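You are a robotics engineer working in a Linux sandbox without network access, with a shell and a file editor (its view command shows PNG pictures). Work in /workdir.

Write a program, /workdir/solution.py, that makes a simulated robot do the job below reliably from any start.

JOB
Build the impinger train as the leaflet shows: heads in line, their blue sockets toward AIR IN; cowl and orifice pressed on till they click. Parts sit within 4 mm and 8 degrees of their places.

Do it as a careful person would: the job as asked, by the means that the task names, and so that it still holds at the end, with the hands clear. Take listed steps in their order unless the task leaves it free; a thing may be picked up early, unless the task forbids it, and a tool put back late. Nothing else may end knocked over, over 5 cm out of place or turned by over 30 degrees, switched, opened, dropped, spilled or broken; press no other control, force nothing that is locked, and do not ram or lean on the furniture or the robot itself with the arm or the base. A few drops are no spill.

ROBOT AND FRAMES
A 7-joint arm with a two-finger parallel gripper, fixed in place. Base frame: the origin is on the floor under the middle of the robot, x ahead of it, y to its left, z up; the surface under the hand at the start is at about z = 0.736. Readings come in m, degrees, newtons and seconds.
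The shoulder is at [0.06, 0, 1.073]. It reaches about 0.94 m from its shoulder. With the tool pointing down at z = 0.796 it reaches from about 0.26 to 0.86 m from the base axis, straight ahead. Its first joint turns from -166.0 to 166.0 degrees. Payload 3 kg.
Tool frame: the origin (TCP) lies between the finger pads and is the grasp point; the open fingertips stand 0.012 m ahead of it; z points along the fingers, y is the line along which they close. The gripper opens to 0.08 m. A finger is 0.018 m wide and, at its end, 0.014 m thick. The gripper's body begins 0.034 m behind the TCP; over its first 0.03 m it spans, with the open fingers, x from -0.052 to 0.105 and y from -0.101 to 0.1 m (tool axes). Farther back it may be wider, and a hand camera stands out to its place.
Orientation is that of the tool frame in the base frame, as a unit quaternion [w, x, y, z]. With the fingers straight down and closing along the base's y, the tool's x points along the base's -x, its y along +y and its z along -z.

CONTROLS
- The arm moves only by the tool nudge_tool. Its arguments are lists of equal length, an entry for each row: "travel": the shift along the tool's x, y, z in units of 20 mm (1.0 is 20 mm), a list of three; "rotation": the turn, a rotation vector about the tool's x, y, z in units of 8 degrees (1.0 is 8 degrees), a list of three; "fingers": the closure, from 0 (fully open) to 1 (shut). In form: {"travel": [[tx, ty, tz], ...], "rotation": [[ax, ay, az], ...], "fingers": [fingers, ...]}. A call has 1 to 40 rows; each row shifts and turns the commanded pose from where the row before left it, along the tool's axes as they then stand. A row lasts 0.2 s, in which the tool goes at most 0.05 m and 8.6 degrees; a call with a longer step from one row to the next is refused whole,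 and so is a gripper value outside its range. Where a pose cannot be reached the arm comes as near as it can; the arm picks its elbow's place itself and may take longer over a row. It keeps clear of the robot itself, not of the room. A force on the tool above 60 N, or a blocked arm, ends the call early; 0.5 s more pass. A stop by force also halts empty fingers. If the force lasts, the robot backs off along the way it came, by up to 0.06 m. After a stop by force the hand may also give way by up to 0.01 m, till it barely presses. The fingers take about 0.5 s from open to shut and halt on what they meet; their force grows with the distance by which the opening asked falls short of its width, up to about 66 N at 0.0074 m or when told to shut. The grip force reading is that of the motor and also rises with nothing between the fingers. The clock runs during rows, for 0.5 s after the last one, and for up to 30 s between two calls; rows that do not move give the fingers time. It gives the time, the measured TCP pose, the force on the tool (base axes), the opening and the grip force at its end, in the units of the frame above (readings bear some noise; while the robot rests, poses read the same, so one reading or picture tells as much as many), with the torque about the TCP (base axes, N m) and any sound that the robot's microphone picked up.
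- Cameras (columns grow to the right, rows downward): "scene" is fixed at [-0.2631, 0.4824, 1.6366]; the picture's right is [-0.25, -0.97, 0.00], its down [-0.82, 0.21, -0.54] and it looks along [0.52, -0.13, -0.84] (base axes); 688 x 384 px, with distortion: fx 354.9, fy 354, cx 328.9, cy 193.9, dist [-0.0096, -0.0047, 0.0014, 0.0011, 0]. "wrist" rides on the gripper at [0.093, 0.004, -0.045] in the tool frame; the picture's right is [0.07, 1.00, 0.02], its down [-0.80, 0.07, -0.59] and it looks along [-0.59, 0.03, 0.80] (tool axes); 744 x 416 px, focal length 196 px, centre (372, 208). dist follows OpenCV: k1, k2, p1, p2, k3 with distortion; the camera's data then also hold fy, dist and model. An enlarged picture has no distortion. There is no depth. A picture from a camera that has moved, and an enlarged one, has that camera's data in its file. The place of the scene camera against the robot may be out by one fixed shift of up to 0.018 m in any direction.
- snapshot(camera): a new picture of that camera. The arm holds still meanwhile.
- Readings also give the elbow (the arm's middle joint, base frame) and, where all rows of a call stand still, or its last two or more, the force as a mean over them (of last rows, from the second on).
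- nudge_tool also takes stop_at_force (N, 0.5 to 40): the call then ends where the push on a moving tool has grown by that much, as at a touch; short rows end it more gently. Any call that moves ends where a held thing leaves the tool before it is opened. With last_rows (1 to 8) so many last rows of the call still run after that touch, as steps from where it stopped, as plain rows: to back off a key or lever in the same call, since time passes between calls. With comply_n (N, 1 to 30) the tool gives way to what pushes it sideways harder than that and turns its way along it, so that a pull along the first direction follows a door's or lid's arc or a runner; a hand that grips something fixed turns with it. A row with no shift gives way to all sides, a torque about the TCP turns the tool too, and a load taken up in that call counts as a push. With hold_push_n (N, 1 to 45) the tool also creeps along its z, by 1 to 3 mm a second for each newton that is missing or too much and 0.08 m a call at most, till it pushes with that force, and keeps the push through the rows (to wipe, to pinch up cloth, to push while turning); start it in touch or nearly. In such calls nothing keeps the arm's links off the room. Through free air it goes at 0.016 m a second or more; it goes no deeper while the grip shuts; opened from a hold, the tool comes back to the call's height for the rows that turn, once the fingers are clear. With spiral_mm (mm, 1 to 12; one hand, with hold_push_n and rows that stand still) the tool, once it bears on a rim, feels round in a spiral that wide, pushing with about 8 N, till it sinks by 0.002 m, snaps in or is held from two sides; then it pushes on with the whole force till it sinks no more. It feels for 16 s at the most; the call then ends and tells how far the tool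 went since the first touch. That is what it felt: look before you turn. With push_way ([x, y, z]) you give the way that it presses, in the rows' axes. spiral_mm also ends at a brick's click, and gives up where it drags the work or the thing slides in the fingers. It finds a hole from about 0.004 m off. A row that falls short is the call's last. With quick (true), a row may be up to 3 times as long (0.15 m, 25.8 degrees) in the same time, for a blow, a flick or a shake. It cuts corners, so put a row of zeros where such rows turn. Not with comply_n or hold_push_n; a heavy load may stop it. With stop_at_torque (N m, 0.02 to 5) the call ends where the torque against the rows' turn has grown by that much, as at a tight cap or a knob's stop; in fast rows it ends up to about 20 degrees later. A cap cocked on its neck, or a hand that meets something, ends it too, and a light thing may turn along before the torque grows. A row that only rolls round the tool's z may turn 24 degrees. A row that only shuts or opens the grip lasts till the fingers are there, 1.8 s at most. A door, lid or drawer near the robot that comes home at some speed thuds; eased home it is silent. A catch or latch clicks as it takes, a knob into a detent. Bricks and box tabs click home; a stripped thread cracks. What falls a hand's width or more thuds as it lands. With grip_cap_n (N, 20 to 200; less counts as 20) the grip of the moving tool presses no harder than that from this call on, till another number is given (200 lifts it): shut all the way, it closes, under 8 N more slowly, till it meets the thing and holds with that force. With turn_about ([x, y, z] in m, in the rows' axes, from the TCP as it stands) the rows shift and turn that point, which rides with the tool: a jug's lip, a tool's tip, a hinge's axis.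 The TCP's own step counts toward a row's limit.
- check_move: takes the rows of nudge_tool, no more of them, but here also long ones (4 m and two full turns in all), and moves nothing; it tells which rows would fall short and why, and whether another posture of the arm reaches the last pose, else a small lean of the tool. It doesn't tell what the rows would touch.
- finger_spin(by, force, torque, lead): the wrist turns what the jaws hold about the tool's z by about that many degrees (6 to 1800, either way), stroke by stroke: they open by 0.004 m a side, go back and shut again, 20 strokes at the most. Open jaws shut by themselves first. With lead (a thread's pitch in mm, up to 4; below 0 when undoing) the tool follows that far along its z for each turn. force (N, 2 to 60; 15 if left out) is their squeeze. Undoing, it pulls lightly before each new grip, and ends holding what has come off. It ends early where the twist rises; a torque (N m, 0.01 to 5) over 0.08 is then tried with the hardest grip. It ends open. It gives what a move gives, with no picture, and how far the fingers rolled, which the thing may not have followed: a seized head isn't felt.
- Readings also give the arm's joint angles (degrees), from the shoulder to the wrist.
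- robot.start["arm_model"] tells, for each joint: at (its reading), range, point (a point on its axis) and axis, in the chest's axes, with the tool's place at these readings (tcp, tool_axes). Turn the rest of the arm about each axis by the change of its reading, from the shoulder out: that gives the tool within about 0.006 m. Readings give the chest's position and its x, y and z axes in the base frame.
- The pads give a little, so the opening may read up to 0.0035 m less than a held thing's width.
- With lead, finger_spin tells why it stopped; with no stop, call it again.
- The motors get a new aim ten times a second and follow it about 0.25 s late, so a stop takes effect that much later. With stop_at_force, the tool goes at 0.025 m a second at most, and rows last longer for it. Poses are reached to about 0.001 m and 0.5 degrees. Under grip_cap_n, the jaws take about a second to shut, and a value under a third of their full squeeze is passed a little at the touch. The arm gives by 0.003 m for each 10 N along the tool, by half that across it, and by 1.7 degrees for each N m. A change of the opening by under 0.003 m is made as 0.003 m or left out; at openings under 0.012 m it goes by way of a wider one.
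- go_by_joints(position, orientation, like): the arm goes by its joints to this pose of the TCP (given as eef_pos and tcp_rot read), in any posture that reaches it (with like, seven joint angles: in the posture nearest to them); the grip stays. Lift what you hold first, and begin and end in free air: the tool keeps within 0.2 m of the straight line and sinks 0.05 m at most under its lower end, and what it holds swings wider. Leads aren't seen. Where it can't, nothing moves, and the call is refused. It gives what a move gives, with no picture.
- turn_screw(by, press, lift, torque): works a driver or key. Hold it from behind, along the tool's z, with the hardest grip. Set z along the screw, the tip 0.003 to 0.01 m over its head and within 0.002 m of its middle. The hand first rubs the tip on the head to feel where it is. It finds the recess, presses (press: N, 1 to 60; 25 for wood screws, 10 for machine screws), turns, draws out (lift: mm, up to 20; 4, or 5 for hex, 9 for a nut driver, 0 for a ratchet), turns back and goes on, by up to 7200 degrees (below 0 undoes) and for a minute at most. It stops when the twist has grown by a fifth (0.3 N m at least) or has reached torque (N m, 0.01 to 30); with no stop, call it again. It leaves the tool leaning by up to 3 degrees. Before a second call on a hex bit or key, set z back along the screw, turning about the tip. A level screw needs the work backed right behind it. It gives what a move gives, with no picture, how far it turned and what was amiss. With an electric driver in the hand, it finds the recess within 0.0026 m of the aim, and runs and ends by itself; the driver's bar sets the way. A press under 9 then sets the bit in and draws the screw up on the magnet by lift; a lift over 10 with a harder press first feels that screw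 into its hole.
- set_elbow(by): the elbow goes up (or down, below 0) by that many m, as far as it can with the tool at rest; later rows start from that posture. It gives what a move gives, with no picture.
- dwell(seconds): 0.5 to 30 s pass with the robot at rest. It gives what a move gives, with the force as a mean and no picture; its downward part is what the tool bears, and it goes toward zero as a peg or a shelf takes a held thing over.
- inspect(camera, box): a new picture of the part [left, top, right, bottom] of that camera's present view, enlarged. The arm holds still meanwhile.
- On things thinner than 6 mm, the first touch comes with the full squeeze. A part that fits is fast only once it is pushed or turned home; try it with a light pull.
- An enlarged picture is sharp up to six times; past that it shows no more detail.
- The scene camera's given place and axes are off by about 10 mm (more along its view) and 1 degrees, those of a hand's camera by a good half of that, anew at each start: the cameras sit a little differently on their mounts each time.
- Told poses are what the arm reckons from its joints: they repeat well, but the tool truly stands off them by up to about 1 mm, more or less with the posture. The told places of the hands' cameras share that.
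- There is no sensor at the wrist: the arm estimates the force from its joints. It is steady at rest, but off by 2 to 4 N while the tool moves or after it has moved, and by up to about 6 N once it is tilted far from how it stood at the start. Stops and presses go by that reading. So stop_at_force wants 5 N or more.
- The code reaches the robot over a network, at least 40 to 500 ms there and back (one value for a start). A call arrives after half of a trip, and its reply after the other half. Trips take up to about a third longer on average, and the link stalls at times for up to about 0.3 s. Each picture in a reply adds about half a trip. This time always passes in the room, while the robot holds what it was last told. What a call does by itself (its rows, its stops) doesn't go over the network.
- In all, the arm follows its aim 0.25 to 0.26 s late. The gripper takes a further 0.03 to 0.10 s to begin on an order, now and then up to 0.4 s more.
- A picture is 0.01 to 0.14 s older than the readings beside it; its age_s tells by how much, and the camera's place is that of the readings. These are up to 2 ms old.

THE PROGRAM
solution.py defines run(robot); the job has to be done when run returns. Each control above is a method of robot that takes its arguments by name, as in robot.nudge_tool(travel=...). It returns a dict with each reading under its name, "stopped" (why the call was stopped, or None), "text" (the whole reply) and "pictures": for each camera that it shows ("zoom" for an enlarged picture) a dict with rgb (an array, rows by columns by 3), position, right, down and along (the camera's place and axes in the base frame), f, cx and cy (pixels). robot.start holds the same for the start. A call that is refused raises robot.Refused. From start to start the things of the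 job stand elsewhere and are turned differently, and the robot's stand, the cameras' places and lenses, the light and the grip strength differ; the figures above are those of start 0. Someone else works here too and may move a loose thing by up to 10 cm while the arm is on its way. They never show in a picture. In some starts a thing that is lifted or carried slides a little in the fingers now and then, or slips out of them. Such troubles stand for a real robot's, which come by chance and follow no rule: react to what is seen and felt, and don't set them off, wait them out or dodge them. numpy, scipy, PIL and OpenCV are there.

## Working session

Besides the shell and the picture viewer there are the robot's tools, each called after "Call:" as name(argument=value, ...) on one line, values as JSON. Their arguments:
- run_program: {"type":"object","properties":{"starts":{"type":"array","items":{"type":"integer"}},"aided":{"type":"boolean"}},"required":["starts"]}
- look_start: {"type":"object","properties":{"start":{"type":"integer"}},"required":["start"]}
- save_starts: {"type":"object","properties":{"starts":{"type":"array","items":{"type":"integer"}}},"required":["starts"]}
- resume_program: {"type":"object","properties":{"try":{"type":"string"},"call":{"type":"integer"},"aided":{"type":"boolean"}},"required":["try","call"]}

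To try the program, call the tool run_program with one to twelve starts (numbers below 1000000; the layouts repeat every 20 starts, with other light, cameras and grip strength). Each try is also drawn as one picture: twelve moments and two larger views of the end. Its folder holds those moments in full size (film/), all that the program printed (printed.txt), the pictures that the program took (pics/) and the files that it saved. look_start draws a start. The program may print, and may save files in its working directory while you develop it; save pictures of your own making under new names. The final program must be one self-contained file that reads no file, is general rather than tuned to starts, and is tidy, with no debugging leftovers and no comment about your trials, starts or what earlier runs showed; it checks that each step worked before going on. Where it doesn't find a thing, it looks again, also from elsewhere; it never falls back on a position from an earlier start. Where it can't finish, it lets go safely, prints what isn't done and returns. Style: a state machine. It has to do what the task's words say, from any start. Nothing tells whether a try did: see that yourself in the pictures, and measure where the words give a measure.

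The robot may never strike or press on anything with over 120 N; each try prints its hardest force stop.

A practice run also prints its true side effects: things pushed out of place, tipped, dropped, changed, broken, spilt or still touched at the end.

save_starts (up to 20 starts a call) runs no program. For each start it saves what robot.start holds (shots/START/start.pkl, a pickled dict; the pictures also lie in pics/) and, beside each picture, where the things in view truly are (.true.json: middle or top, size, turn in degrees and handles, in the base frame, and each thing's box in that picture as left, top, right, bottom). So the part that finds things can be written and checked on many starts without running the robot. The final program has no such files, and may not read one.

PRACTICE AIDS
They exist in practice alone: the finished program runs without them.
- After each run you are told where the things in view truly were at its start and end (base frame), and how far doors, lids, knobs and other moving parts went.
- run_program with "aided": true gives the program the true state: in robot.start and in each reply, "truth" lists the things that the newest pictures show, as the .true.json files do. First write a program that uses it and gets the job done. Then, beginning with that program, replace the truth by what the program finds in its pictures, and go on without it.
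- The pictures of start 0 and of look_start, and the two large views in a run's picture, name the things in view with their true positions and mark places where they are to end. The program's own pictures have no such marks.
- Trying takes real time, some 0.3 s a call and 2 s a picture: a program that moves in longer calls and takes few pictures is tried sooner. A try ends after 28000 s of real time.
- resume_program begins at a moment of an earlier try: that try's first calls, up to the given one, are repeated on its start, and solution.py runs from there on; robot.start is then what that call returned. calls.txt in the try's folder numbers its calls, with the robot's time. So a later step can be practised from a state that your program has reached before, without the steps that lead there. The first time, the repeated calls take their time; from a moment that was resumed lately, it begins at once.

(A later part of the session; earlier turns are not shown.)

```bash
cd /workdir && sed -n 290,340p dev/p8_job.py && cat dev/p5_arm.py
```

```text
        for twist, height, lean, pitch in ((-90, .33, 30, 0), (-90, .28, -15, 30), (0, .36, 20, 0), (0, .26, 20, 0),
                                           (90, .33, 30, 0), (90, .28, -15, 30), (180, .32, 12, 5)):
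            arm.move(arm.watching(pose.p, height, lean, tool_axes(azimuth(pose.p) + twist, pitch)))
            views.append(arm.look(pose.out(BLOCK_SHAPE.skin * scale), 0.025))
        result = calibrate(views, pose, scale)
        if not result:
            self.sweep = []
            return self.survey
        arm.correction, bench.block.pose, bench.scale = result
        for view in self.sweep:
            view.correct(arm.correction)
        return self.take_stock

    def take_stock(self):
        """Finds the leaflet, the block and the loose parts in the survey's pictures."""
        bench = self.bench
        if not len(bench.leaflet):
            bench.leaflet = spot_leaflet(self.sweep, bench.top)
        if self.wanted:
            bench.follow_block(self.sweep[-12:])
        if self.held:
            return self.carry
        lost, rounds = self.wanted and self.wanted.kind, self.tries(self.survey)
        strays = bench.strays(self.sweep, lost, self.last_seen, 0.2 * rounds) if lost else ()
        return self.choose if bench.spot_loose(self.sweep, lost, strays) or rounds >= 3 else self.survey

    # -- fetching a part

    def choose(self):
        """Takes the leaflet's next part, and for it a stray one, or else the one nearest the block."""
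        bench = self.bench
        if not bench.missing:
            return self.inspect
        if bench.missing[0].clicked:  # it went astray and came back with the part that it is on
            self.wanted = bench.missing[0]
            self.wanted.pose = bench.seat(self.wanted)
            return self.verify
        self.source = min((part for part in bench.loose if part.kind is bench.missing[0].kind),
                          key=lambda part: apart(part.pose.p, bench.block.pose.p) - part.stray, default=None)
        if self.wanted is not bench.missing[0]:
            self.wanted, self.last_seen = bench.missing[0], (self.source or bench.block).pose.p
        return self.approach if self.source else self.survey

    def approach(self):
        """Comes down over the part in two stages, and looks at each whether it is still there."""
        arm, bench, source = self.arm, self.bench, self.source
        over_top = (source.kind.radius if source.stray else source.kind.grip_depth) * bench.scale * UP
        arm.opening = arm.FULL_OPENING * 0.7
        self.views, self.sweep = [], []
        if not source.stray:
            self.travel(self.vantage(self.grasp()[1].shifted(over_top + 0.08 * UP)))


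# ---------------------------------------------------------------- the arm

class Halted(Exception):
    """A move did not reach its end."""


def polar(pose):
    """Azimuth, radius and height of a tool pose about the shoulder, then its twist, pitch and roll."""
    yaw, pitch, roll = tool_angles(pose.R)
    twist = wrap(yaw - azimuth(pose.p) - 45) + 45
    return np.array([azimuth(pose.p), apart(pose.p, SHOULDER), pose.p[2], twist, pitch, roll])


def from_polar(angle, radius, z, twist=0.0, pitch=0.0, roll=0.0):
    return Pose(at_height(SHOULDER, z) + radius * heading(angle), tool_axes(angle + twist, pitch, roll))


def posture(pose):
    """Place of the wrist and direction of the forearm for a tool pose, with the elbow up."""
    upper, lower, crook = 0.3266, 0.3928, np.radians(12.1)
    axis, hub = pose.R[:, 2], pose.out([0, 0, -0.205])
    forearm = unit(hub - SHOULDER)
    for _ in range(5):
        wrist = hub - 0.088 * unit(forearm - axis * (forearm @ axis))
        span = np.linalg.norm(wrist - SHOULDER)
        dip = (np.arccos(np.clip((lower ** 2 + span ** 2 - upper ** 2) / (2 * lower * span), -1, 1))
               + crook - np.arcsin((wrist[2] - SHOULDER[2]) / span))
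        forearm = heading(azimuth(wrist)) * np.cos(dip) - UP * np.sin(dip)
    return wrist, forearm


def overreach(pose):
    """By how much the arm is too short for a tool pose."""
    return max(np.linalg.norm(posture(pose)[0] - SHOULDER) - 0.711, 0.0)


def reachable(pose):
    """Whether the arm gets there without overstretching, or rolling its wrist over."""
    wrist, forearm = posture(pose)
    bend = np.cross(forearm, pose.R[:, 2])
    unrolled = unit(bend) @ heading(azimuth(wrist) + 90)
    last_joint = wrap(bearing(bend @ pose.R) - 135) + 45
    return (unrolled > (0.7 if np.linalg.norm(bend) < 0.4 else -0.3) and not overreach(pose)
            and all(-112 < twist < 202 for twist in (polar(pose)[3], last_joint)))


def drawn_in(pose):
    """The pose, moved toward the robot as far as its reach calls for."""
    for _ in range(2):
        pose = pose.shifted(-1.05 * overreach(pose) * heading(azimuth(pose.p)))
    return pose


def arc(start, end):
    """Poses from start to end, round the shoulder, easing in and out, and slower downward."""
    a, b = polar(start), polar(end)
    d = b - a
    length = np.linalg.norm([np.radians(d[0]) * max(a[1], b[1]), d[1], max(d[2], -1.7 * d[2])])
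    angle = np.hypot(d[0] + d[3], d[4]) + abs(d[5])
    share = np.linspace(0, 1, int(1.3 * max(length / 0.035, angle / 8.4)) + 2)[1:]
    share -= 0.3 * np.sin(2 * np.pi * share) / (2 * np.pi)
    return [drawn_in(from_polar(*row)) for row in a + share[:, None] * d]


def route(*stops):
    return [pose for start, end in zip(stops, stops[1:]) for pose in arc(start, end)]


class Arm:
    """Moves the tool to poses of the base frame and takes pictures with the hand camera."""
    FULL_OPENING = 0.08

    def __init__(self, robot):
        self.robot = robot
        self.heard = ""
        self.read(robot.start)
        self.aim = self.tool
        self.opening = self.FULL_OPENING
        self.lens = Lens(robot.start["pictures"]["wrist"])
        self.mount = self.tool.inverse() @ self.lens.told
        self.correction = Pose(np.zeros(3))

    def read(self, reply):
        self.tool = Pose(reply["eef_pos"], Rotation.from_quat(np.roll(reply["tcp_rot"], -1)).as_matrix())
        self.force = np.array(reply.get("mean force", reply["wrist_force"]))
        self.width, self.elbow = reply["width"], np.array(reply["elbow"])
        self.heard += str(reply.get("heard", ""))

    def send(self, poses, **options):
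        """Runs through the poses; raises Halted where that ends early."""
        for first in range(0, len(poses), 40):
            chain = [self.aim] + poses[first:first + 40]
            rows = [a.inverse() @ b for a, b in zip(chain, chain[1:])]
            reply = self.robot.nudge_tool(
                travel=[(row.p / 0.02).tolist() for row in rows],
                rotation=[(Rotation.from_matrix(row.R).as_rotvec(degrees=True) / 8).tolist() for row in rows],
                fingers=[float(np.clip(1 - self.opening / self.FULL_OPENING, 0, 1))] * len(rows), **options)
            self.read(reply)
            self.aim = chain[-1]
            if reply["stopped"] or "out of reach" in reply["text"]:
                self.aim = self.tool
                raise Halted(reply["stopped"] or "out of reach")

    def raise_elbow(self):
        """Brings the elbow back up if it has sagged to one side."""
        sideways = heading(azimuth(self.tool.out([0, 0, -0.2])) + 90)
        if abs((self.elbow - SHOULDER) @ sideways) > 0.12:
            self.read(self.robot.set_elbow(by=0.2))
            self.aim = self.tool

    def move(self, *goals):
        """Goes through free air to each of the goals in turn, and settles."""
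        self.raise_elbow()
        poses = route(self.aim, *goals)
        self.send(poses + poses[-1:])
        if np.linalg.norm(self.tool.p - self.aim.p) > 3 * MM or self.tool.angle_to(self.aim) > 1.5:
            self.aim = self.tool
            self.send(arc(self.aim, poses[-1]) + poses[-1:])

    def shift(self, by, step, **options):
        """Goes straight by so much, in rows of that step at most."""
        count = int(np.linalg.norm(by) / step) + 1
        self.send([self.aim.shifted(by * (i + 1) / count) for i in range(count)], **options)

    def feel(self, by, step, force=8.0):
        """Like shift, but stops at a touch; tells whether there was one."""
        aim, tool = self.aim, self.tool
        try:
            self.shift(by, step, stop_at_force=force)
        except Halted as why:
            if "reach" in str(why):
                raise
            self.aim = aim.shifted(unit(by) * (unit(by) @ (self.tool.p - tool.p)))
            return True
        return False

    def grip(self, opening):
        self.opening = opening
        self.send([self.aim] * 3)

    def rest(self, seconds):
        self.read(self.robot.dwell(seconds=seconds))

    @property
    def camera(self):
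        """The hand camera in the tool's frame."""
        return self.mount @ self.correction

    def watching(self, point, height, lean, axes):
        """The tool pose with these axes from which the camera looks down on a point, leaning by so many degrees."""
        eye = point + height * (UP - heading(tool_angles(axes)[0]) * np.tan(np.radians(lean)))
        return Pose(eye - axes @ self.camera.p, axes)

    def near_edge(self, axes):
        """Tangent of the lean at which the camera's view begins."""
        ray = axes @ self.camera.R @ [0, -self.lens.centre[1] / self.lens.f[1], 1]
        return ray @ heading(tool_angles(axes)[0]) / -ray[2]

    def boxes(self, opening):
        """Low and high corners (mm, tool frame) of the boxes round one half of the hand, the finger's pad first."""
        half, (x, _, z) = opening / 2 / MM, self.camera.p / MM
        return np.array([
            [(-9, half, -6), (9, half + 14, 12)],
            [(-11, half + 4, -18), (11, half + 23, -6)],
            [(-12, half + 8, -34), (12, half + 35, -18)],
            [(-36, -1, -44), (36, 102, -34)],
            [(-52, -1, -120), (40, 104, -44)],
            [(30, -1, -120), (x + 22, 28, z + 12)],
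            [(-70, -1, -300), (70, 70, -120)]])

    def lowest(self, tool, opening):
        """Height of the hand's lowest point at a pose."""
        slope = np.array([tool.R[2, 0], -abs(tool.R[2, 1]), tool.R[2, 2]])
        return tool.p[2] + (self.boxes(opening) * slope).min(1).sum(1).min() * MM

    def clearance(self, tool, opening, points):
        """Least distance from the hand and wrist at a pose to the points; below zero where it would hit one."""
        wrist, forearm = posture(tool)
        to_arm = np.linalg.norm(points[:, None] - [wrist, wrist - 0.1 * forearm], axis=2).min(initial=1) - 0.09
        low, high = self.boxes(opening).transpose(1, 0, 2)
        local = tool.into(points[apart(points, tool.p) < 0.3]) / MM
        local[:, 1] = np.abs(local[:, 1])
        beyond = np.maximum(low - local[:, None], local[:, None] - high)
        return (MM * np.linalg.norm(beyond.clip(0), axis=2) + MM * beyond.max(2).clip(None, 0)).min(initial=to_arm)

    def picture(self, box):
        reply = self.robot.inspect(camera="wrist", box=[int(v) for v in box])
        self.heard += str(reply.get("heard", ""))
        return View(reply["pictures"]["zoom"], self.mount, self.correction, self.width)

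    def look(self, points, margin):
        """An enlarged picture of these points and a margin round them."""
        points = np.reshape(points, (-1, 1, 3)) + margin * np.vstack([np.eye(3), -np.eye(3)])
        uv = self.lens.project(points.reshape(-1, 3), self.tool @ self.camera).clip(0, self.lens.size)
        half = np.maximum(np.ptp(uv, axis=0), self.lens.size / 6) / 2
        middle = ((uv.min(0) + uv.max(0)) / 2).clip(half, self.lens.size - half)
        return self.picture([*(middle - half), *(middle + half)])

    def look_ahead(self):
        """Two pictures that cover the bench under and beyond the hand."""
        return [self.picture(np.tile(self.lens.size, 2) * box) for box in ([.24, 0, .76, .52], [.25, .43, .75, .93])]
```

```bash
cd /workdir && cat dev/p1_geom.py dev/p2_view.py; cat dev/spy.py dev/slip.py
```

```text
"""Builds the impinger train: bottles, heads, links, cassette and drying tube, cowl and orifice."""
from collections import Counter
from contextlib import suppress
from dataclasses import dataclass, field
from itertools import combinations, product

import cv2
import numpy as np
from scipy.spatial import KDTree
from scipy.spatial.transform import Rotation

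MM = 1e-3
UP = np.array([0.0, 0.0, 1.0])
TOOL_DOWN = np.diag([-1.0, 1.0, -1.0])
SHOULDER = np.array([0.06, 0.0, 1.073])
BENCH_HEIGHT = 0.74  # roughly; the true one is measured
SURVEY_HEIGHT = BENCH_HEIGHT + 0.37
SLACK = 9 * MM  # how much wider than a part the fingers open


# ---------------------------------------------------------------- geometry

def turn(vector):
    """Rotation matrix of a rotation vector in degrees."""
    return Rotation.from_rotvec(vector, degrees=True).as_matrix()


def heading(yaw):
    return np.array([np.cos(np.radians(yaw)), np.sin(np.radians(yaw)), 0.0])


def bearing(vector):
    return float(np.degrees(np.arctan2(vector[1], vector[0])))


def azimuth(point):
    return bearing(point - SHOULDER)


def wrap(angle, period=360.0):
    return (angle + period / 2) % period - period / 2


def best(options):
    """Of tuples that begin with a score, the one with the highest."""
    return max(options, key=lambda option: option[0])


def unit(v):
    return v / np.maximum(np.linalg.norm(v, axis=-1, keepdims=True), 1e-12)


def apart(a, b):
    """Level distance."""
    return np.linalg.norm((np.asarray(a) - b)[..., :2], axis=-1)


def at_height(point, z):
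    return np.array([point[0], point[1], z])


def level_grid(reach_x, reach_y, grain):
    x, y = (np.linspace(-reach, reach, 2 * int(np.ceil(reach / grain)) + 1) for reach in (reach_x, reach_y))
    return np.stack(np.meshgrid(x, y, 0.0), -1).reshape(-1, 3)


def tool_axes(yaw, pitch=0.0, roll=0.0):
    """Fingers down, the camera looking along yaw; pitch makes it look more steeply."""
    return Rotation.from_euler("ZYX", [yaw, pitch, roll], degrees=True).as_matrix() @ TOOL_DOWN


def tool_angles(axes):
    m = axes @ TOOL_DOWN
    return np.degrees(np.arctan2([m[1, 0], -m[2, 0], m[2, 1]], [m[0, 0], np.hypot(m[0, 0], m[1, 0]), m[2, 2]]))


class Pose:
    """A rigid placement: origin p and axes R."""

    def __init__(self, p, R=None):
        self.p = np.array(p, float)
        self.R = np.eye(3) if R is None else R

    @classmethod
    def upright(cls, p, yaw=0.0):
        return cls(p, turn([0, 0, yaw]))

    def __matmul__(self, other):
        return Pose(self.out(other.p), self.R @ other.R)

    def inverse(self):
        return Pose(-self.p @ self.R, self.R.T)

    def out(self, points):
        return np.asarray(points) @ self.R.T + self.p

    def into(self, points):
        return (np.asarray(points) - self.p) @ self.R

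    def shifted(self, by):
        return Pose(self.p + by, self.R)

    @property
    def yaw(self):
        return bearing(self.R[:, 0])

    @property
    def tilt(self):
        return float(np.degrees(np.arccos(np.clip(self.R[2, 2], -1, 1))))

    def angle_to(self, other):
        return float(np.degrees(Rotation.from_matrix(self.R.T @ other.R).magnitude()))


# ---------------------------------------------------------------- pictures

ANY = np.zeros(3)
BRIGHT = unit(np.array([1.0, 1.0, 1.0]))
RED = unit(np.array([1.0, -0.5, -0.5]))
BLUE = unit(np.array([-0.6, -0.4, 1.0]))
AMBER = unit(np.array([1.0, 0.0, -1.0]))
BRASS = unit(np.array([0.0, 1.0, -1.0]))


def sample(image, uv):
    """Bilinear values of an image at pixel coordinates of any shape, zero outside it."""
    flat = np.nan_to_num(uv.reshape(-1, 2)).clip(-1e4, 1e4).astype(np.float32)
    count = len(flat)
    flat = np.vstack([flat, np.zeros((1024 - count % 1024, 2), np.float32)]).reshape(-1, 1024, 2)
    values = cv2.remap(image, flat, None, cv2.INTER_LINEAR)
    return values.reshape((-1,) + image.shape[2:])[:count].reshape(uv.shape[:-1] + image.shape[2:])


class Lens:
    """A pinhole camera at a pose."""

    def __init__(self, picture):
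        axes = np.column_stack([picture["right"], picture["down"], picture["along"]])
        self.told = self.pose = Pose(picture["position"], Rotation.from_matrix(axes).as_matrix())
        self.f = np.array([picture["f"], picture.get("fy", picture["f"])])
        self.centre = np.array([picture["cx"], picture["cy"]]) - 0.5
        self.size = np.array(picture["rgb"].shape[1::-1])

    def project(self, points, pose=None):
        q = (pose or self.pose).into(points)
        return q[..., :2] / np.maximum(q[..., 2:], MM) * self.f + self.centre

    def ray(self, uv):
        xy = (np.asarray(uv, float) - self.centre) / self.f
        return np.concatenate([xy, np.ones_like(xy[..., :1])], -1) @ self.pose.R.T

    def on_level(self, uv, z):
        ray = self.ray(uv)
        return self.pose.p + ray * (z - self.pose.p[2]) / np.minimum(ray[..., 2:], -1e-3)

    def pixel_size(self, points):
        return np.maximum(self.pose.into(points)[..., 2], 0.01) / self.f[0]

    def frames(self, uv, margin=3):
        return np.all((uv >= margin) & (uv <= self.size - 1 - margin), axis=-1)


class View(Lens):
    """A picture of the hand camera, with the pose and the opening of the hand."""

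    def __init__(self, picture, mount, correction, width):
        super().__init__(picture)
        self.rgb = np.asarray(picture["rgb"], np.uint8)
        self.tool, self.width = self.told @ mount.inverse(), width
        self.slope_maps, self.tints = {}, {}
        self.correct(correction)

    def correct(self, correction):
        """Sets the camera's mounting error and masks the fingers out."""
        self.pose = self.told @ correction
        self.fingers = np.zeros(self.rgb.shape[:2], np.uint8)
        half = self.width / 2 / MM
        pad = [(x, half + y, z) for x in (-10, 10) for y in (-0.5, 15) for z in (11, -9)]
        shank = [(x, half + y, z) for x in (-12, 12) for y, z in ((6, -6), (17, -6), (14, -30), (36, -30))]
        for corners in (pad, shank):
            for side in (1, -1):
                uv = self.project(self.tool.out(np.array(corners) * [1, side, 1] * MM))
                cv2.fillConvexPoly(self.fingers, cv2.convexHull(uv.clip(-1e4, 1e4).astype(np.int32)), 1)

    def shows(self, points):
        uv = self.project(points)
        between_fingers = np.abs(self.tool.into(points)[..., 1]) < self.width / 2 + 2 * MM
        return self.frames(uv) & (between_fingers | (sample(self.fingers, uv) == 0))

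    def slopes(self, blur):
        """Colour gradients at a blur, scaled so that a step gives about its height."""
        blur = 2 ** (round(2 * np.log2(max(blur, 1.0))) / 2)
        if blur not in self.slope_maps:
            if len(self.slope_maps) > 1:
                self.slope_maps.clear()
            soft = cv2.GaussianBlur(self.rgb.astype(np.float32), (0, 0), blur)
            gain = float(2.5 * np.hypot(blur, 1.2) / 8)
            self.slope_maps[blur] = [cv2.Sobel(soft, cv2.CV_32F, *order) * gain for order in ((1, 0), (0, 1))]
        return self.slope_maps[blur]

    def steps(self, uv, normal, colour, blur):
        """Height of the expected colour step across and along edges, at uv (edge, offset, 2)."""
        gx, gy = (sample(g, uv) for g in self.slopes(blur))
        nx, ny = normal.T.astype(np.float32)[:, :, None, None]
        known = colour.any(1)[:, None]
        return [np.where(known, -np.einsum("eoc,ec->eo", g, colour), np.sqrt(np.einsum("eoc,eoc->eo", g, g)))
                for g in (gx * nx + gy * ny, gy * nx - gx * ny)]

    def tint(self, name):
        """Mask of the pixels that are red, blue, amber, or pale against the bench."""
        if not self.tints:
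            soft = cv2.GaussianBlur(self.rgb.astype(np.float32), (0, 0), 1.0) + 8
            light = soft.reshape(-1, 3)[::7]
            light = light[light.min(1) >= np.percentile(light.min(1), 70)]
            r, g, b = np.moveaxis(soft / np.median(light / light.mean(1, keepdims=True), axis=0), -1, 0)
            masks = {"red": (r > 1.45 * g) & (r - g > 25) & (g - b < 0.25 * (r - b)),
                     "blue": (b > 1.5 * r) & (b > 1.3 * g) & (b - r > 22),
                     "amber": (r > 1.45 * b) & (r - b > 18) & (g - b >= 0.25 * (r - b)) & (r > g),
                     "pale": g > 1.25 * cv2.erode(cv2.blur(g, (5, 5)), np.ones((61, 61), np.uint8)) + 8}
            self.tints = {key: (mask & (self.fingers == 0)).astype(np.uint8) for key, mask in masks.items()}
        return self.tints[name]

    def tinted_near(self, name, points, reach):
        """Whether a tint shows within reach of each point."""
        nearness = 1 / (1 + cv2.distanceTransform(1 - self.tint(name), cv2.DIST_L2, 3))
        return sample(nearness, self.project(points)) > 1 / (1.5 + reach / self.pixel_size(points))

    def patches(self, name, z, least, most):
        """Middles, on the level z, of the patches of a tint whose area in mm2 is within the limits."""
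        _, _, stats, centres = cv2.connectedComponentsWithStats(self.tint(name))
        pixels = stats[1:, cv2.CC_STAT_AREA]
        middle, right, below = (self.on_level(centres[1:] + shift, z) for shift in ([0, 0], [1, 0], [0, 1]))
        area = pixels * np.abs(np.cross(right - middle, below - middle)[:, 2]) / MM ** 2
        return middle[(least <= area) & (area <= most) & (pixels >= 8)]


# ================= development logging only
import pickle, time, traceback
OUT=[]; EV=[]; G={}
def say(*a): OUT.append(' '.join(str(x) for x in a))
def r1(v,k=1e3): return str(np.round(np.asarray(v,float)*k,1).tolist()).replace(',','')
NAME={'bottle':'impinger bottle','head':'impinger head','link':'amber link tube','drying tube':'drying tube','cassette':'inlet filter cassette','orifice':'brass orifice','cowl':'inlet cowl','cooling block':'cooling block'}
class Spy:
    def __init__(s,r): s._r=r; s.start=r.start; s.Refused=r.Refused; s.T=r.start.get('truth',[]); s.n=0; s.t=0
    def __getattr__(s,name):
        def call(**kw):
            try: r=getattr(s._r,name)(**kw)
            except s.Refused as e: s.n+=1; say('   REFUSED',s.n,name,e); raise
            s.n+=1; s.t=r.get('time',s.t)
            if name=='set_elbow': say('   #%d SET_ELBOW'%s.n,r1(G['b'].arm.elbow),r1(r['elbow']),'moved',r1(G['b'].arm.tool.p-r['eef_pos']),r['joint angles'])
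            if name=='inspect': s.T=r.get('truth',[]); EV.append(dict(ev='pic',n=s.n,T=s.T,w=G['b'].arm.width,state=G.get('state'),cam={k:v for k,v in r['pictures']['zoom'].items() if k!='rgb'}))
            elif r.get('stopped') or r.get('heard') or 'out of reach' in r['text'] and name!='set_elbow':
                say('   #%d'%s.n,'STOP',str(r.get('stopped')).replace('the force on the tool changed by as much as was asked; the commanded pose now lies on the','touch'+' '*200)[:150].strip(),'| heard',r.get('heard'),'F',r1(r['wrist_force'],1),'w',r1(r['width']),r1(r['eef_pos']),[l[:150] for l in r['text'].split('\n') if 'out of reach' in l] or '')
            return r
        return call
def truth_err(kind,pose):
    b=G['b'].bench; c=b.at_depth(pose,kind.length/2)
    t=min([t for t in G['r'].T if t['name']==NAME[kind.name]],key=lambda t:np.linalg.norm(c-t['centre']),default=None)
    if not t: return 'tilt %.1f'%pose.tilt
    return 'err %s tilt %.1f/%s%s'%(r1(c-t['centre']),pose.tilt,t['tilt'],' dyaw %.1f'%wrap(pose.yaw-t['yaw'],kind.period) if kind.period else '')
_fit=fit
def fit(*a,**k):
    r=_fit(*a,**k); G.setdefault('sc',[]).append(round(r[1],2)); return r
def P2(p): return p and (p.p,p.R)
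def snapshot():
    B=G['b']; b=B.bench
    return dict(n=G['r'].n,block=P2(b.block.pose),train=[P2(p.pose) for p in b.train],loose=[(p.kind.name,P2(p.pose)) for p in b.loose],scale=b.scale,held=P2(B.held),wanted=b.train.index(B.wanted) if B.wanted else None,corr=P2(B.arm.correction),mount=P2(B.arm.mount),tool=P2(B.arm.tool),aim=P2(B.arm.aim),opening=B.arm.opening,leaflet=b.leaflet,racks=b.racks)
def patch(cls,name,after,snap=False):
    f=getattr(cls,name)
    def g(s,*a,**k):
        G['sc']=[]
        if snap: EV.append(dict(snapshot(),ev=name))
        r=f(s,*a,**k); after(s,r,*a); return r
    g.__name__=name; setattr(cls,name,g)
patch(Bench,'refit',lambda s,r,part,*a: say('   #%d refit'%G['r'].n,part.kind.name,r,G['sc'],truth_err(part.kind,part.pose),('seat '+r1(part.pose.p-s.seat(part).p)) if part.sockets else ''),True)
patch(Builder,'see_held',lambda s,r,*a: say('   #%d held'%G['r'].n,r,G['sc'],r1(s.held.p),r1(np.degrees(s.held.R[:2,2]),1),truth_err(s.wanted.kind,s.carried)),True)
patch(Bench,'spot_loose',lambda s,r,*a: say('   stock',r,len(s.leaflet),[(p.kind.name[:4],*np.round(p.pose.p[:2]*1e3).astype(int).tolist(),round(p.pose.tilt),round((p.pose.p[2]-s.top)*1e3)) for p in s.loose if p.stray],len(s.loose)))
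patch(Arm,'feel',lambda s,r,*a: G['b'].held and say('   #%d feel'%G['r'].n,r,'off',r1(G['b'].offset()),'F',r1(s.force,1)))
patch(Arm,'grip',lambda s,r,*a: say('   #%d grip'%G['r'].n,r1(s.width)))
patch(Bench,'resolve',lambda s,r,part,*a: say('   #%d resolve'%G['r'].n,part.kind.name,r,max(G['sc']),truth_err(part.kind,part.pose),('seat '+r1(part.pose.p-s.seat(part).p)) if part.sockets else ''),True)
patch(Builder,'grasp',lambda s,r,*a: s.source.stray and say('   grasp %.0f'%r[0],r1(polar(r[1])[3:],1),'r %.2f'%polar(r[1])[1],'prospect %.0f'%s.prospect(r[1].inverse()@s.source.pose)))
_bear=Builder.bear
def bear(s,miss,done,most):
    L=[]
    def m():
        x=miss(); t='%.0f:%.1f'%(s.arm.force[2]-s.unloaded,x[2]*1e3)
        if not L or L[-1]!=t: L.append(t)
        return x
    _bear(s,m,done,most); m(); len(L)>1 and say('   bear',*L)
Builder.bear=bear
def state(name):
    f=getattr(Builder,name)
    def g(s,*a):
        G['state']=name; EV.append(dict(snapshot(),ev='state',state=name))
        say('#%d t%.0f'%(G['r'].n,G['r'].t),name.upper(),'%s %d'%(s.wanted.kind.name,s.bench.train.index(s.wanted)) if s.wanted else '', np.round(polar(s.arm.tool)[3:]).astype(int) if name in('pick','insert') else ''); return f(s,*a)
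    g.__name__=name; setattr(Builder,name,g)
names=list(Builder.__dict__)
for n in names[names.index('survey'):]:
    if not n.startswith('_') and n not in('bear','see_held','grasp','over_seat'): state(n)
def run(robot):
    G['r']=Spy(robot); G['b']=B=Builder(G['r'])
    try: B.run()
    except Exception: say(traceback.format_exc()); print(OUT[-1][-600:])
    open('log.txt','w').write('\n'.join(OUT)+'\n'); pickle.dump(EV,open('ev.pkl','wb'))
    print('again:',[(k[0].__name__,k[1] and B.bench.train.index(k[1]),v) for k,v in B.visits.items() if v>1])


# ---- dev: lets go of some parts on the way, to practise the recovery
_carry=Builder.carry
def carry(s):
    if 'plan' not in G:
        G['rng']=np.random.default_rng(int(abs(s.arm.mount.p.sum())*1e7)+SEED)
        G['plan']=[int(G['rng'].choice(c)) for c in GROUPS]
    i=s.bench.train.index(s.wanted); arm,bench=s.arm,s.bench
    if i in G['plan']:
        G['plan'].remove(i); kind=s.wanted.kind
        arm.move(drawn_in(arm.aim.shifted(G['rng'].normal(0,.004,3)+G['rng'].uniform(.02,.12)*UP)))
        arm.grip(arm.width+.012); arm.grip(0.0); say('DROP',kind.name,r1(arm.tool.p)); raise Halted('dropped')
    return _carry(s)
Builder.carry=carry
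SKEW=()
_release=Builder.release
def release(s):
    i=s.bench.train.index(s.wanted)
    if i in SKEW and s.tries(s.release)==1: say('SKEW'); s.arm.shift(1.8*MM*heading(s.bench.block.pose.yaw+90),MM)
    return _release(s)
Builder.release=release
```

```bash
cd /workdir && cat dev/p3_shapes.py dev/p4_fit.py
```

```text
# ---------------------------------------------------------------- shapes
# Lengths are mm at the kit's nominal size; the origin is the middle of a part's top.
# An outline has one row per edge point: place, tangent, outward way, colour of the inside.

def edge_rows(points, tangents, outward, colour):
    return np.hstack(np.broadcast_arrays(points, tangents, outward, colour))


def spokes(count, first=0.0):
    angles = (np.arange(count) + first) * 2 * np.pi / count
    return np.column_stack([np.cos(angles), np.sin(angles), np.zeros(count)])


def polygon(radius, x=0.0, sides=None):
    """Corners of a regular polygon round a circle."""
    sides = sides or int(np.clip(3 * radius, 16, 36))
    return [x, 0, 0] + spokes(sides, 0.5) * radius / np.cos(np.pi / sides)


def rectangle(length, width):
    return np.array([[1, -1, 0], [1, 1, 0], [-1, 1, 0], [-1, -1, 0]]) * [length / 2, width / 2, 0]


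class Prism:
    """An upright convex solid. Its top and bottom ends are free (f), a colour seam (s) or unmarked (-)."""

    def __init__(self, corners, top, bottom, colour=ANY, ends="ff", spacing=2.5):
        self.corners, self.top, self.bottom, self.colour, self.ends = corners, top, bottom, colour, ends
        sides = np.roll(corners, -1, 0) - corners
        self.tangents = unit(sides)
        self.normals = np.cross(self.tangents, UP)
        self.offsets = (self.normals * corners).sum(1)
        counts = np.maximum(np.round(np.linalg.norm(sides, axis=1) / spacing), 1).astype(int)
        self.side = np.repeat(np.arange(len(corners)), counts)
        shares = np.concatenate([(np.arange(n) + 0.5) / n for n in counts])
        self.rim = corners[self.side] + shares[:, None] * sides[self.side]
        self.levels = np.arange(top - spacing / 2, bottom, -spacing)[:, None] * UP
        self.skin = np.vstack([self.rim[::2] + z * UP for z in np.linspace(top, bottom, int(top - bottom) // 12 + 2)])

    def outline(self, eye):
        facing = self.normals @ eye > self.offsets
        rows = [np.zeros((0, 12))]
        for i in np.flatnonzero(facing != np.roll(facing, 1)):
            rows.append(edge_rows(self.corners[i] + self.levels, UP, self.normals[i] + self.normals[i - 1], self.colour))
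        for end, z, way in zip(self.ends, (self.top, self.bottom), (1, -1)):
            if end != "-":
                shown = (facing != (end == "f" and (eye[2] - z) * way > 0))[self.side]
                outward = way * UP + (end == "f") * self.normals[self.side]
                rows.append(edge_rows(self.rim + z * UP, self.tangents[self.side], outward, self.colour)[shown])
        return np.vstack(rows)

    def hides(self, points, eye):
        normals = np.vstack([self.normals, UP, -UP])
        room = np.append(self.offsets, [self.top, -self.bottom]) - 0.15 - points @ normals.T
        speed = (eye - points) @ normals.T + 1e-9
        enters = np.where(speed < 0, room / speed, 0).max(1)
        return enters < np.where(speed > 0, room / speed, 1).min(1)


class Ring:
    """A circular edge on a top face; one that is sunk lies at the foot of a chamfer."""

    def __init__(self, radius, z=0.0, colour=ANY, x=0.0, y=0.0, sunk=False):
        self.radial = spokes(int(np.clip(3 * radius, 10, 24)))
        self.points, self.colour, self.sunk = [x, y, z] + radius * self.radial, colour, sunk

    def outline(self, eye):
        sight = unit(eye - self.points)
        shown = (sight[:, 2] > 0.35) & ((sight * (UP - self.sunk * self.radial)).sum(1) > 0.2)
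        return edge_rows(self.points, np.cross(UP, self.radial), self.radial, self.colour)[shown]


class Arch:
    """A tube bent to half an ellipse in the x-z plane."""

    def __init__(self, span, rise, radius, colour):
        radial = spokes(56)[:29, [0, 2, 1]]
        self.centres = radial * [span, 0, rise] - (rise + radius) * UP
        self.tangents = np.cross(radial, [0, 1, 0]) * [span, 0, rise]
        self.radius, self.colour = radius, colour
        self.skin = np.vstack([self.centres + radius * way for way in (radial, *spokes(2, 0.5))])[::2]

    def outline(self, eye):
        sight = unit(eye - self.centres)
        across = unit(np.cross(self.tangents, sight))
        outward = np.concatenate([c * across + s * np.cross(sight, across) for c, s, _ in spokes(12)])
        return edge_rows(np.tile(self.centres, (12, 1)) + self.radius * outward,
                         np.cross(np.tile(sight, (12, 1)), outward), outward, self.colour)

    def hides(self, points, eye):
        offsets = self.centres - points[:, None]
        ahead = np.einsum("pcd,pd->pc", offsets, unit(eye - points))
        return (((offsets ** 2).sum(2) - ahead ** 2 < (self.radius - 0.06) ** 2) & (ahead > -20)).any(1)


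class Shape:
    """Solids and the rings on them, as far as they stand above the floor."""

    def __init__(self, solids, rings=(), floor=-np.inf):
        self.solids, self.rings, self.floor = solids, rings, floor
        self.skin = np.vstack([solid.skin[solid.skin[:, 2] >= floor] for solid in solids])

    def above(self, floor):
        return Shape(self.solids, self.rings, floor)

    def hides(self, points, eye):
        return np.any([solid.hides(points, eye) for solid in self.solids], axis=0)

    def outline(self, eye):
        rows = np.vstack([e.outline(eye) for e in self.solids + [r for r in self.rings if not r.sunk]])
        rows = rows[(rows[:, 2] >= self.floor) & ~self.hides(rows[:, :3], eye)]
        return np.vstack([rows] + [r.outline(eye) for r in self.rings if r.sunk])


WELLS = (-102.0, -34.0, 34.0, 102.0)
BLUE_DOT, RED_DOT = np.array([[-126.0, -30.0, 0.0], [126.0, -30.0, 0.0]])
SOCKET = 13.0
LINK_SPAN = 21.0
BLOCK_TOP = level_grid(140, 42, 7)

BLOCK_SHAPE = Shape(
    [Prism(rectangle(280, 84), 0, 0, BRIGHT, spacing=6)],
    [Ring(20.3, x=x) for x in WELLS] + [Ring(6, 0, BLUE, *BLUE_DOT[:2]), Ring(6, 0, RED, *RED_DOT[:2])])
BOTTLE_SHAPE = Shape(
    [Prism(polygon(15.2), 0, -3.5, ends="-s"), Prism(polygon(15), -3.5, -20, BRIGHT, "--", 4),
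     Prism(polygon(15), -20, -20, ends="-s"), Prism(polygon(17.8), -29, -94.8, BRIGHT, "-f", 4)],
    [Ring(15.25, 0, 1.5 * BRIGHT), Ring(14.65, 0, -1.5 * BRIGHT)])
HEAD_SHAPE = Shape(
    [Prism(polygon(7.9, SOCKET), -0.7, -14, RED, "fs"), Prism(polygon(7.9, -SOCKET), -0.7, -14, BLUE, "fs"),
     Prism(rectangle(40, 17), -15, -28, ends="--", spacing=30), Prism(polygon(15), -29, -36, ends="-f"),
     Prism(polygon(11.3), -36, -53, ends="-f"), Prism(polygon(3.2), -53, -117, ends="--", spacing=5)],
    [Ring(4.4, -2.4, -BRIGHT, x, sunk=True) for x in (SOCKET, -SOCKET)])
LINK_SHAPE = Shape(
    [Arch(LINK_SPAN, 19, 3.75, AMBER)]
    + [Prism(polygon(3.95, x), -22.75, -47, ends="-f") for x in (LINK_SPAN, -LINK_SPAN)])
CASSETTE_SHAPE = Shape(
    [Prism(polygon(11.5), -2, -7, ends="f-"), Prism(polygon(14.5), -7, -10.3, ends="f-"),
     Prism(polygon(14.6), -10.3, -18.1, unit(BLUE - 0.4 * BRIGHT), "ss"),
     Prism(polygon(14.5), -18.1, -22, ends="-f"), Prism(polygon(4), -29, -48.5, ends="-f")],
    [Ring(10, 0, BRIGHT)])
TUBE_SHAPE = Shape(
    [Prism(polygon(9.8), -0.5, -11, RED, "f-"), Prism(polygon(9.8), -11, -11, np.array([0, -1.0, 0]), "-s"),
     Prism(polygon(9.4), -11, -47, AMBER, "-s"), Prism(polygon(9.8), -48, -54, ends="-f"),
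     Prism(polygon(4), -54, -76.5, ends="-f")],
    [Ring(4.7), Ring(3.1, -1.7, -BRIGHT, sunk=True)])
COWL_SHAPE = Shape(
    [Prism(polygon(15), -0.8, -4.2, ends="f-"), Prism(polygon(15.1), -4.2, -10, BLUE, "ss"),
     Prism(polygon(15), -10, -30, ends="-f")],
    [Ring(11.9, 0, -BRIGHT)])
ORIFICE_SHAPE = Shape(
    [Prism(polygon(3), 0, -1, ends="f-"), Prism(polygon(3.9), -4, -15, ends="--"),
     Prism(polygon(7, sides=6), -15, -26, BRASS, spacing=1.5), Prism(polygon(2.9), -26, -34.5, BRASS, "-f", 1.5)],
    [Ring(0.9, 0, -BRIGHT)])


# ---------------------------------------------------------------- fitting shapes to pictures

class Trace:
    """The edges that a shape at a pose would show in one view, less those behind (shape, pose) covers."""

    def __init__(self, view, shape, pose, scale, covers=(), most=400):
        rows = shape.outline(pose.into(view.pose.p) / scale)
        rows = rows[::len(rows) // most + 1]
        places = pose.out(rows[:, :3] * scale)
        shown = view.shows(places)
        for cover, at in covers:
            shown &= ~cover.hides(at.into(places) / scale, at.into(view.pose.p) / scale)
        self.view, self.share = view, shown.sum() / max(len(shown), 1)
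        rows, self.places = rows[shown], places[shown]
        self.points, self.colour, self.uv = rows[:, :3], rows[:, 9:], view.project(self.places)
        along, out = (view.project(pose.out((self.points + 0.1 * rows[:, i:i + 3]) * scale)) - self.uv
                      for i in (3, 6))
        normal = unit(along[:, ::-1] * [1, -1])
        self.normal = normal * np.where((normal * out).sum(1, keepdims=True) < 0, -1, 1)
        self.pixel = float(view.pixel_size(places).mean())

    def likeness(self, shifts, blur):
        """How well the picture, blurred by so many m, agrees with the shifted edges: 1 at best."""
        uv = self.view.project(self.places[:, None] + shifts)
        across, along = self.view.steps(uv, self.normal, self.colour, blur / self.pixel)
        unsigned = ~self.colour.any(1)[:, None]
        agreement = (across * np.abs(across) - unsigned * along ** 2) / (across ** 2 + 2 * along ** 2 + 12.0 ** 2)
        rarity = ((self.normal @ self.normal.T) ** 16).sum(1) ** -0.5
        return rarity @ agreement / rarity.sum()

    def snap(self, reach):
        """Finds for each edge point the picture's step within reach."""
        span = max(reach / self.pixel, 2.0)
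        offsets = np.linspace(-span, span, 21)
        uv = self.uv[:, None] + offsets[:, None] * self.normal[:, None]
        across, along = self.view.steps(uv, self.normal, self.colour, span / 5)
        middle = across[:, 1:-1]
        peak = (middle >= across[:, :-2]) & (middle > across[:, 2:]) & (middle > 1.5 * np.abs(along[:, 1:-1]))
        merit = peak * middle / (np.abs(middle) + 40) * (1 - 0.6 * (offsets[1:-1] / span) ** 2)
        rows, chosen = np.arange(len(uv)), merit.argmax(1) + 1
        before, height, after = (across[rows, chosen + i] for i in (-1, 0, 1))
        fraction = 0.5 * (after - before) / np.maximum(2 * height - before - after, 1e-6)
        self.found = self.uv + (offsets[chosen] + fraction.clip(-1, 1) * span / 10)[:, None] * self.normal
        self.trust = (merit.max(1) > 0) * height ** 2 / (height ** 2 + 15.0 ** 2)

    def misses(self, pose, scale, camera=None):
        """Distances, in m at the shape, between its edges and the found steps."""
        uv = self.view.project(pose.out(self.points * scale), camera)
        return ((uv - self.found) * self.normal).sum(1) * self.pixel


def solve(misses, trust, x, spread, tolerance):
    """Robust Gauss-Newton; x is drawn toward zero by its spread, and fixed where that is zero."""
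    free = np.flatnonzero(spread)
    for widen in (3.0, 2.0, 1.4, 1.0, 1.0):
        now = misses(x)
        slope = np.column_stack([(misses(x + 0.01 * spread * (np.arange(len(x)) == i)) - now) / 0.01 for i in free])
        weight = trust / (1 + (now / (widen * tolerance)) ** 2) ** 2 / (2 * tolerance) ** 2
        normal = slope.T @ (slope * weight[:, None]) + np.eye(len(free))
        x = x.copy()
        x[free] -= spread[free] * np.linalg.solve(normal, slope.T @ (weight * now) + x[free] / spread[free])
    return x


def fit(views, shape, guess, scale, spread, reach=2.0, frame=None, covers=()):
    """Pose of a shape near a guess, and its likeness in the views that show it.

    spread tells how far it may shift (mm) along the frame's axes and turn (degrees) about them.
    """
    frame = frame or Pose(guess.p)
    spread = np.array(spread, float)
    framed = frame.inverse() @ guess

    def posed(x):
        return frame @ Pose(x[:3] * MM, turn(x[3:])) @ framed

    def traced(x):
        return [t for t in (Trace(view, shape, posed(x), scale, covers) for view in views) if t.share > 0.2]

    def misses(x):
        pose = posed(x)
        return np.concatenate([t.misses(pose, scale) for t in traces])

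    x = np.zeros(6)
    for span in np.geomspace(reach, 0.5, 5) * MM:
        traces = traced(x)
        if not traces:
            return guess, 0.0
        for trace in traces:
            trace.snap(span)
        x = solve(misses, np.concatenate([t.trust for t in traces]), x, spread, max(span / 3, traces[0].pixel / 2))
    play = level_grid(0.9, 0.9, 0.3) * MM if len(views) > 1 else np.zeros((1, 3))
    return posed(x), float(np.mean([t.likeness(play, 0.25 * MM).max() for t in traced(x)] or 0.0))


def fit_either(views, shape, old, new, scale, spread, frame, covers=()):
    """The fit from the old pose, unless that from the new guess is clearly better."""
    kept, moved = (fit(views, shape, guess, scale, spread, 1.5, frame, covers) for guess in (old, new))
    return moved if moved[1] > kept[1] + 0.05 else kept


def best_match(view, shape, guesses, scale, shifts, blur, covers=()):
    """Of all the guesses with all the shifts, the pose that the picture is most like, and that likeness."""
    options = [(0.0, guesses[0])]
    for guess in guesses:
        trace = Trace(view, shape, guess, scale, covers, most=120)
        if trace.share > 0.3:
            scores = trace.likeness(shifts, blur)
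            options.append((float(scores.max()), guess.shifted(shifts[scores.argmax()])))
    return best(options)[::-1]


def likeliest(views, shape, guesses, scale, covers):
    """The three guesses that, shifted a little in any direction, all the views are most like."""
    shifts = np.mgrid[-7.5:8:1.5, -7.5:8:1.5, -12:13:2].reshape(3, -1).T * MM
    options = []
    for guess in guesses:
        traces = [Trace(view, shape, guess, scale, covers, most=80) for view in views]
        scores = sum((t.likeness(shifts, MM) for t in traces if t.share > 0.3), np.zeros(len(shifts)))
        options.append((scores.max(), guess.shifted(shifts[scores.argmax()])))
    return [guess for _, guess in sorted(options, key=lambda option: -option[0])[:3]]


def search(views, shape, postures, places, scale, count):
    """The likeliest separate poses, with their likeness, of a shape in one of the postures at one of the places."""
    scores = np.zeros((len(views), len(postures), len(places)))
    tiles = np.unique(np.round(places[:, :2] / 0.06) @ [1, 1000], return_inverse=True)[1]
    for tile in range(tiles.max(initial=-1) + 1):
        members = np.flatnonzero(tiles == tile)
        middle = places[members].mean(0)
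        seeing = [i for i, view in enumerate(views) if view.shows(middle)]
        for i in sorted(seeing, key=lambda i: np.linalg.norm(views[i].pose.p - middle))[:4]:
            for j, posture in enumerate(postures):
                trace = Trace(views[i], shape, posture.shifted(middle), scale, most=60)
                if trace.share > 0.6:
                    scores[i, j, members] = trace.likeness(places[members] - middle, 1.5 * MM)
    agreed = np.sort(scores, axis=0)[-2:].mean(0)
    found = []
    while len(found) < count and agreed.max(initial=0) > 0:
        j, k = np.unravel_index(agreed.argmax(), agreed.shape)
        found.append((postures[j].shifted(places[k]), float(agreed[j, k])))
        agreed[:, apart(places, places[k]) < 33 * scale] = 0
    return found


def spot_block(views, z, least):
    """Pose and scale of the block by its blue and red dot on the level z; None if nothing has that likeness."""
    blues, reds = (np.vstack([view.patches(name, z, 40, 260) for view in views]) for name in ("blue", "red"))
    options = [(least, None)]
    for blue, red in product(blues, reds):
        scale = apart(red, blue) / apart(RED_DOT, BLUE_DOT)
        if 0.8 * MM < scale < 1.22 * MM:
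            guess = Pose.upright(blue, bearing(red - blue)) @ Pose(-BLUE_DOT * scale)
            for view in views:
                pose, score = best_match(view, BLOCK_SHAPE, [guess], scale, level_grid(4, 4, 2) * MM, 1.5 * MM)
                options.append((score, (pose, scale)))
    return best(options)[1]


def calibrate(views, block, scale):
    """Mounting error of the hand camera, pose of the block and scale of the kit; None if the views disagree."""
    traces = []
    for view in views:
        pose, score = best_match(view, BLOCK_SHAPE, [block], scale, level_grid(45, 45, 3) * MM, 3 * MM)
        for reach in (8.0, 3.0):
            pose, score = fit([view], BLOCK_SHAPE, pose, scale, [20, 20, 30, 2, 2, 2], reach)
        if score > 0.7:
            traces.append(Trace(view, BLOCK_SHAPE, pose, scale))
            traces[-1].snap(MM)
    if len(traces) < 5:
        return None

    def unpack(x):
        return (Pose(x[:3] * MM, turn(x[3:6])), Pose.upright(block.p + x[6:9] * MM, block.yaw + x[9]),
                scale * (1 + x[10]))

    def misses(x):
        correction, pose, size = unpack(x)
        return np.concatenate([t.misses(pose, size, t.view.told @ correction @ Pose(play[:3] * MM, turn(play[3:])))
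                               for t, play in zip(traces, x[11:].reshape(-1, 6))])

    arm_play = [0.25, 0.25, 0.25, 0.04, 0.04, 0.04] * len(traces)
    spread = np.array([6, 6, 8, 0.8, 0.8, 0.8, 30, 30, 30, 5, 0.1] + arm_play)
    x = np.zeros(len(spread))
    for tolerance in (20, 3, 0.7, 0.25):
        x = solve(misses, np.concatenate([t.trust for t in traces]), x, spread, tolerance * MM)
    per_view = np.split(np.abs(misses(x)), np.cumsum([len(t.trust) for t in traces])[:-1])
    agree = max(np.percentile(m, 75) for m in per_view) < 0.8 * MM and np.std(x[11:] / arm_play) < 1.5
    return unpack(x) if agree else None


def spot_leaflet(views, table):
    """Points all over the leaflet's leaning board, from its print as seen in several views."""
    sift = cv2.SIFT_create(1200)
    marks = []
    for view in views:
        keys, codes = sift.detectAndCompute(cv2.cvtColor(view.rgb, cv2.COLOR_RGB2GRAY), 1 - view.fingers)
        if len(keys) > 10:
            marks.append((view.pose.p, unit(view.ray([key.pt for key in keys])), codes))
    points = [np.zeros((0, 3))]
    for (eye_a, rays_a, codes_a), (eye_b, rays_b, codes_b) in combinations(marks, 2):
        if 0.05 < apart(eye_a, eye_b) < 0.3:
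            pairs = np.array([(m.queryIdx, m.trainIdx) for m, n in cv2.BFMatcher().knnMatch(codes_a, codes_b, 2)
                              if m.distance < 0.8 * n.distance], int).reshape(-1, 2)
            a, b = rays_a[pairs[:, 0]], rays_b[pairs[:, 1]]
            normal = np.cross(a, b)
            depth = (np.cross(eye_b - eye_a, b) * normal).sum(1) / ((normal ** 2).sum(1) + 1e-12)
            meet = (np.abs(unit(normal) @ (eye_b - eye_a)) < 2 * MM) & (depth > 0.15) & (depth < 0.9)
            points.append((eye_a + a * depth[:, None])[meet])
    points = np.vstack(points)
    points = points[(points[:, 2] > table + 0.02) & (points[:, 2] < table + 0.32)]
    board = points[:0]
    for a, b, c in np.random.default_rng(0).choice(points, (1500, 3)) if len(points) else ():
        normal = unit(np.cross(b - a, c - a))
        flat = points[np.abs((points - a) @ normal) < 3 * MM]
        if 0.15 < abs(normal[2]) < 0.8 and len(flat) > len(board):
            board = flat
    board = board[(np.linalg.norm(board[:, None] - board, axis=2) < 0.05).sum(1) > 4]
    if len(board) < 20:
        return np.zeros((0, 3))
    middle = board.mean(0)
    normal = np.linalg.svd(board - middle, full_matrices=False)[2][2]
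    along = unit(np.cross(UP, normal))
    rising = np.cross(normal, along)
    extent = (board - middle) @ along
    margin = np.clip(0.38 - np.ptp(extent), 0.04, 0.12)
    return np.array([middle + u * along + (table + h - middle[2]) / rising[2] * rising
                     for u in np.arange(extent.min() - margin, extent.max() + margin + 0.01, 0.012)
                     for h in np.arange(0, 0.3, 0.012)])
```

```bash
cd /workdir && cat lg.sh ed.py && ls runs | tail -20 && bash lg.sh 021_27 "CARRY orifice" 60 170 | head -120
```

```text
# lg.sh run_start 'from pattern' lines
grep -v "feel False\|CHOOSE\|SET_ELBOW\|TAKE_STOCK" runs/${1/_/_start}/log.txt | sed 's/stopped in row/row/; s/heard None //; s/the commanded pose.*|/|/; s/out of reach, approached as far as the arm can//; s/^ *//' | cut -c1-${4:-140} | awk "/$2/{f=1} f" | head -${3:-30}
def sub(f,a,b,n=1):
    f='/workdir/dev/'+f; s=open(f).read(); assert s.count(a)>=1,('missing',f,a[:60]); assert n==0 or s.count(a)==n,('count',s.count(a),a[:60]); open(f,'w').write(s.replace(a,b))
def block(f,start,end,new):
    f='/workdir/dev/'+f; s=open(f).read(); a=s.index(start); b=s.index(end,a+len(start)) if end else len(s); open(f,'w').write(s[:a]+new+s[b:])
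017_start40
017_start41
017_start42
017_start43
017_start44
017_start45
017_start46
017_start47
018_start40
019_start40
020_start23
020_start26
020_start27
020_start29
020_start34
020_start40
021_start22
021_start26
021_start27
021_start38
#692 t1350 CARRY orifice 14 
#692 t1350 SET_ASIDE orifice 14 
#697 STOP row 12: touch | F [-0.9 -0.7 1.4] w 6.9 [216.2 537.0 750.5] 
#697 feel True off [280.4 -240.0 196.3] F [-0.9 -0.7 1.4]
#698 grip 44.1
#699 t1378 APPROACH orifice 14 
#708 resolve orifice True 0.59 err [0.1 -0.6 -0.7] tilt 89.7/90 dyaw -0.7 
grasp 1011 [64.2 49.7 -2.5] r 0.56 prospect 1011
#714 refit orifice True [0.64, 0.64] err [-0.1 -0.3 -0.7] tilt 89.7/90 dyaw -0.7 
#714 t1422 PICK orifice 14 [65 50 -2]
#716 STOP row 22: touch | F [-1.1 1.9 0.4] w 17.0 [216.3 537.3 751.4] 
#718 grip 6.9
#718 t1431 LIFT orifice 14 
#719 t1433 CARRY orifice 14 
#722 t1444 ALIGN orifice 14 
#724 held None [0.47, 0.5, 0.42] [-5.7 0.2 5.6] [-36.9 0.1] err [-0.5 -0.1 -0.1] tilt 0.3/1 dyaw -2.6
#724 t1446 INSERT orifice 14 [ 41 -40   0]
#728 STOP row 5: touch | F [0.8 -1.2 0.9] w 6.7 [521.8 265.4 987.9] 
#728 feel True off [-0.1 -0.8 -10.3] F [0.8 -1.2 0.9]
#729 t1453 CARRY orifice 14 
#731 t1456 ALIGN orifice 14 
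#733 held None [0.49, 0.48, 0.42] [-5.8 0.2 5.6] [-36.9 0.4] err [0.2 -0.4 -0.1] tilt 0.1/1 dyaw -2.2
#733 t1457 INSERT orifice 14 [ 41 -40   1]
#737 STOP row 6: touch | F [1.9 -0.4 1.4] w 6.7 [521.7 264.8 987.9] 
#737 feel True off [0.0 -0.4 -10.3] F [1.9 -0.4 1.4]
#738 t1464 CARRY orifice 14 
#740 t1468 ALIGN orifice 14 
#742 held None [0.49, 0.5, 0.43] [-5.8 0.2 5.6] [-36.9 0.6] err [-0.2 -0.5 -0.7] tilt 0.1/1 dyaw -2.3
#742 t1469 INSERT orifice 14 [ 41 -40   1]
#746 STOP row 6: touch | F [0.7 -2.0 0.8] w 6.7 [522.1 266.3 987.9] 
#746 feel True off [-0.1 -1.8 -10.3] F [0.7 -2.0 0.8]
#747 t1476 CARRY orifice 14 
#750 t1480 ALIGN orifice 14 
#752 held None [0.5, 0.5, 0.43] [-5.8 0.1 5.6] [-36.9 0.6] err [0.1 -0.1 0.0] tilt 0.2/1 dyaw -2.7
#752 t1482 INSERT orifice 14 [ 41 -40   1]
#756 STOP row 6: touch | F [0.2 -0.1 2.2] w 6.7 [521.3 262.0 988.0] 
#756 feel True off [0.7 2.5 -10.4] F [0.2 -0.1 2.2]
#757 t1489 CARRY orifice 14 
#759 t1492 ALIGN orifice 14 
#761 held None [0.49, 0.49, 0.43] [-5.8 0.1 5.7] [-36.9 0.5] err [-0.2 -0.1 0.3] tilt 0.3/1 dyaw -2.4
#761 t1494 INSERT orifice 14 [ 41 -40   1]
#765 STOP row 6: touch | F [0.7 -3.0 1.0] w 6.7 [520.8 264.6 987.9] 
#765 feel True off [1.2 -0.1 -10.3] F [0.7 -3.0 1.0]
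#766 t1501 CARRY orifice 14 
#768 t1504 ALIGN orifice 14 
#770 held None [0.49, 0.49, 0.51] [-5.8 0.1 5.7] [-36.9 0.5] err [0.0 -0.0 -0.4] tilt 0.3/1 dyaw -2.9
#770 t1506 INSERT orifice 14 [ 41 -40   1]
#774 STOP row 6: touch | F [0.7 -1.5 2.2] w 6.7 [524.4 262.8 987.7] 
#774 feel True off [-2.4 1.5 -10.1] F [0.7 -1.5 2.2]
#775 t1513 CARRY orifice 14 
#777 t1516 ALIGN orifice 14 
#779 held None [0.48, 0.49, 0.5] [-5.8 0.0 5.7] [-36.9 0.4] err [0.4 -0.6 -0.1] tilt 0.3/1 dyaw -2.5
#779 t1517 INSERT orifice 14 [ 42 -40   1]
#783 STOP row 6: touch | F [-0.5 -1.1 0.7] w 6.7 [524.1 267.9 987.7] 
#783 feel True off [-2.2 -3.7 -10.1] F [-0.5 -1.1 0.7]
#784 t1525 CARRY orifice 14 
#786 t1528 ALIGN orifice 14 
#788 held None [0.5, 0.51, 0.54] [-5.8 0.1 5.7] [-36.9 0.5] err [0.3 -0.1 -0.1] tilt 0.3/1 dyaw -3.0
#788 t1529 INSERT orifice 14 [ 41 -40   1]
#792 STOP row 6: touch | F [0.4 0.5 0.4] w 6.7 [521.2 259.7 987.6] 
```

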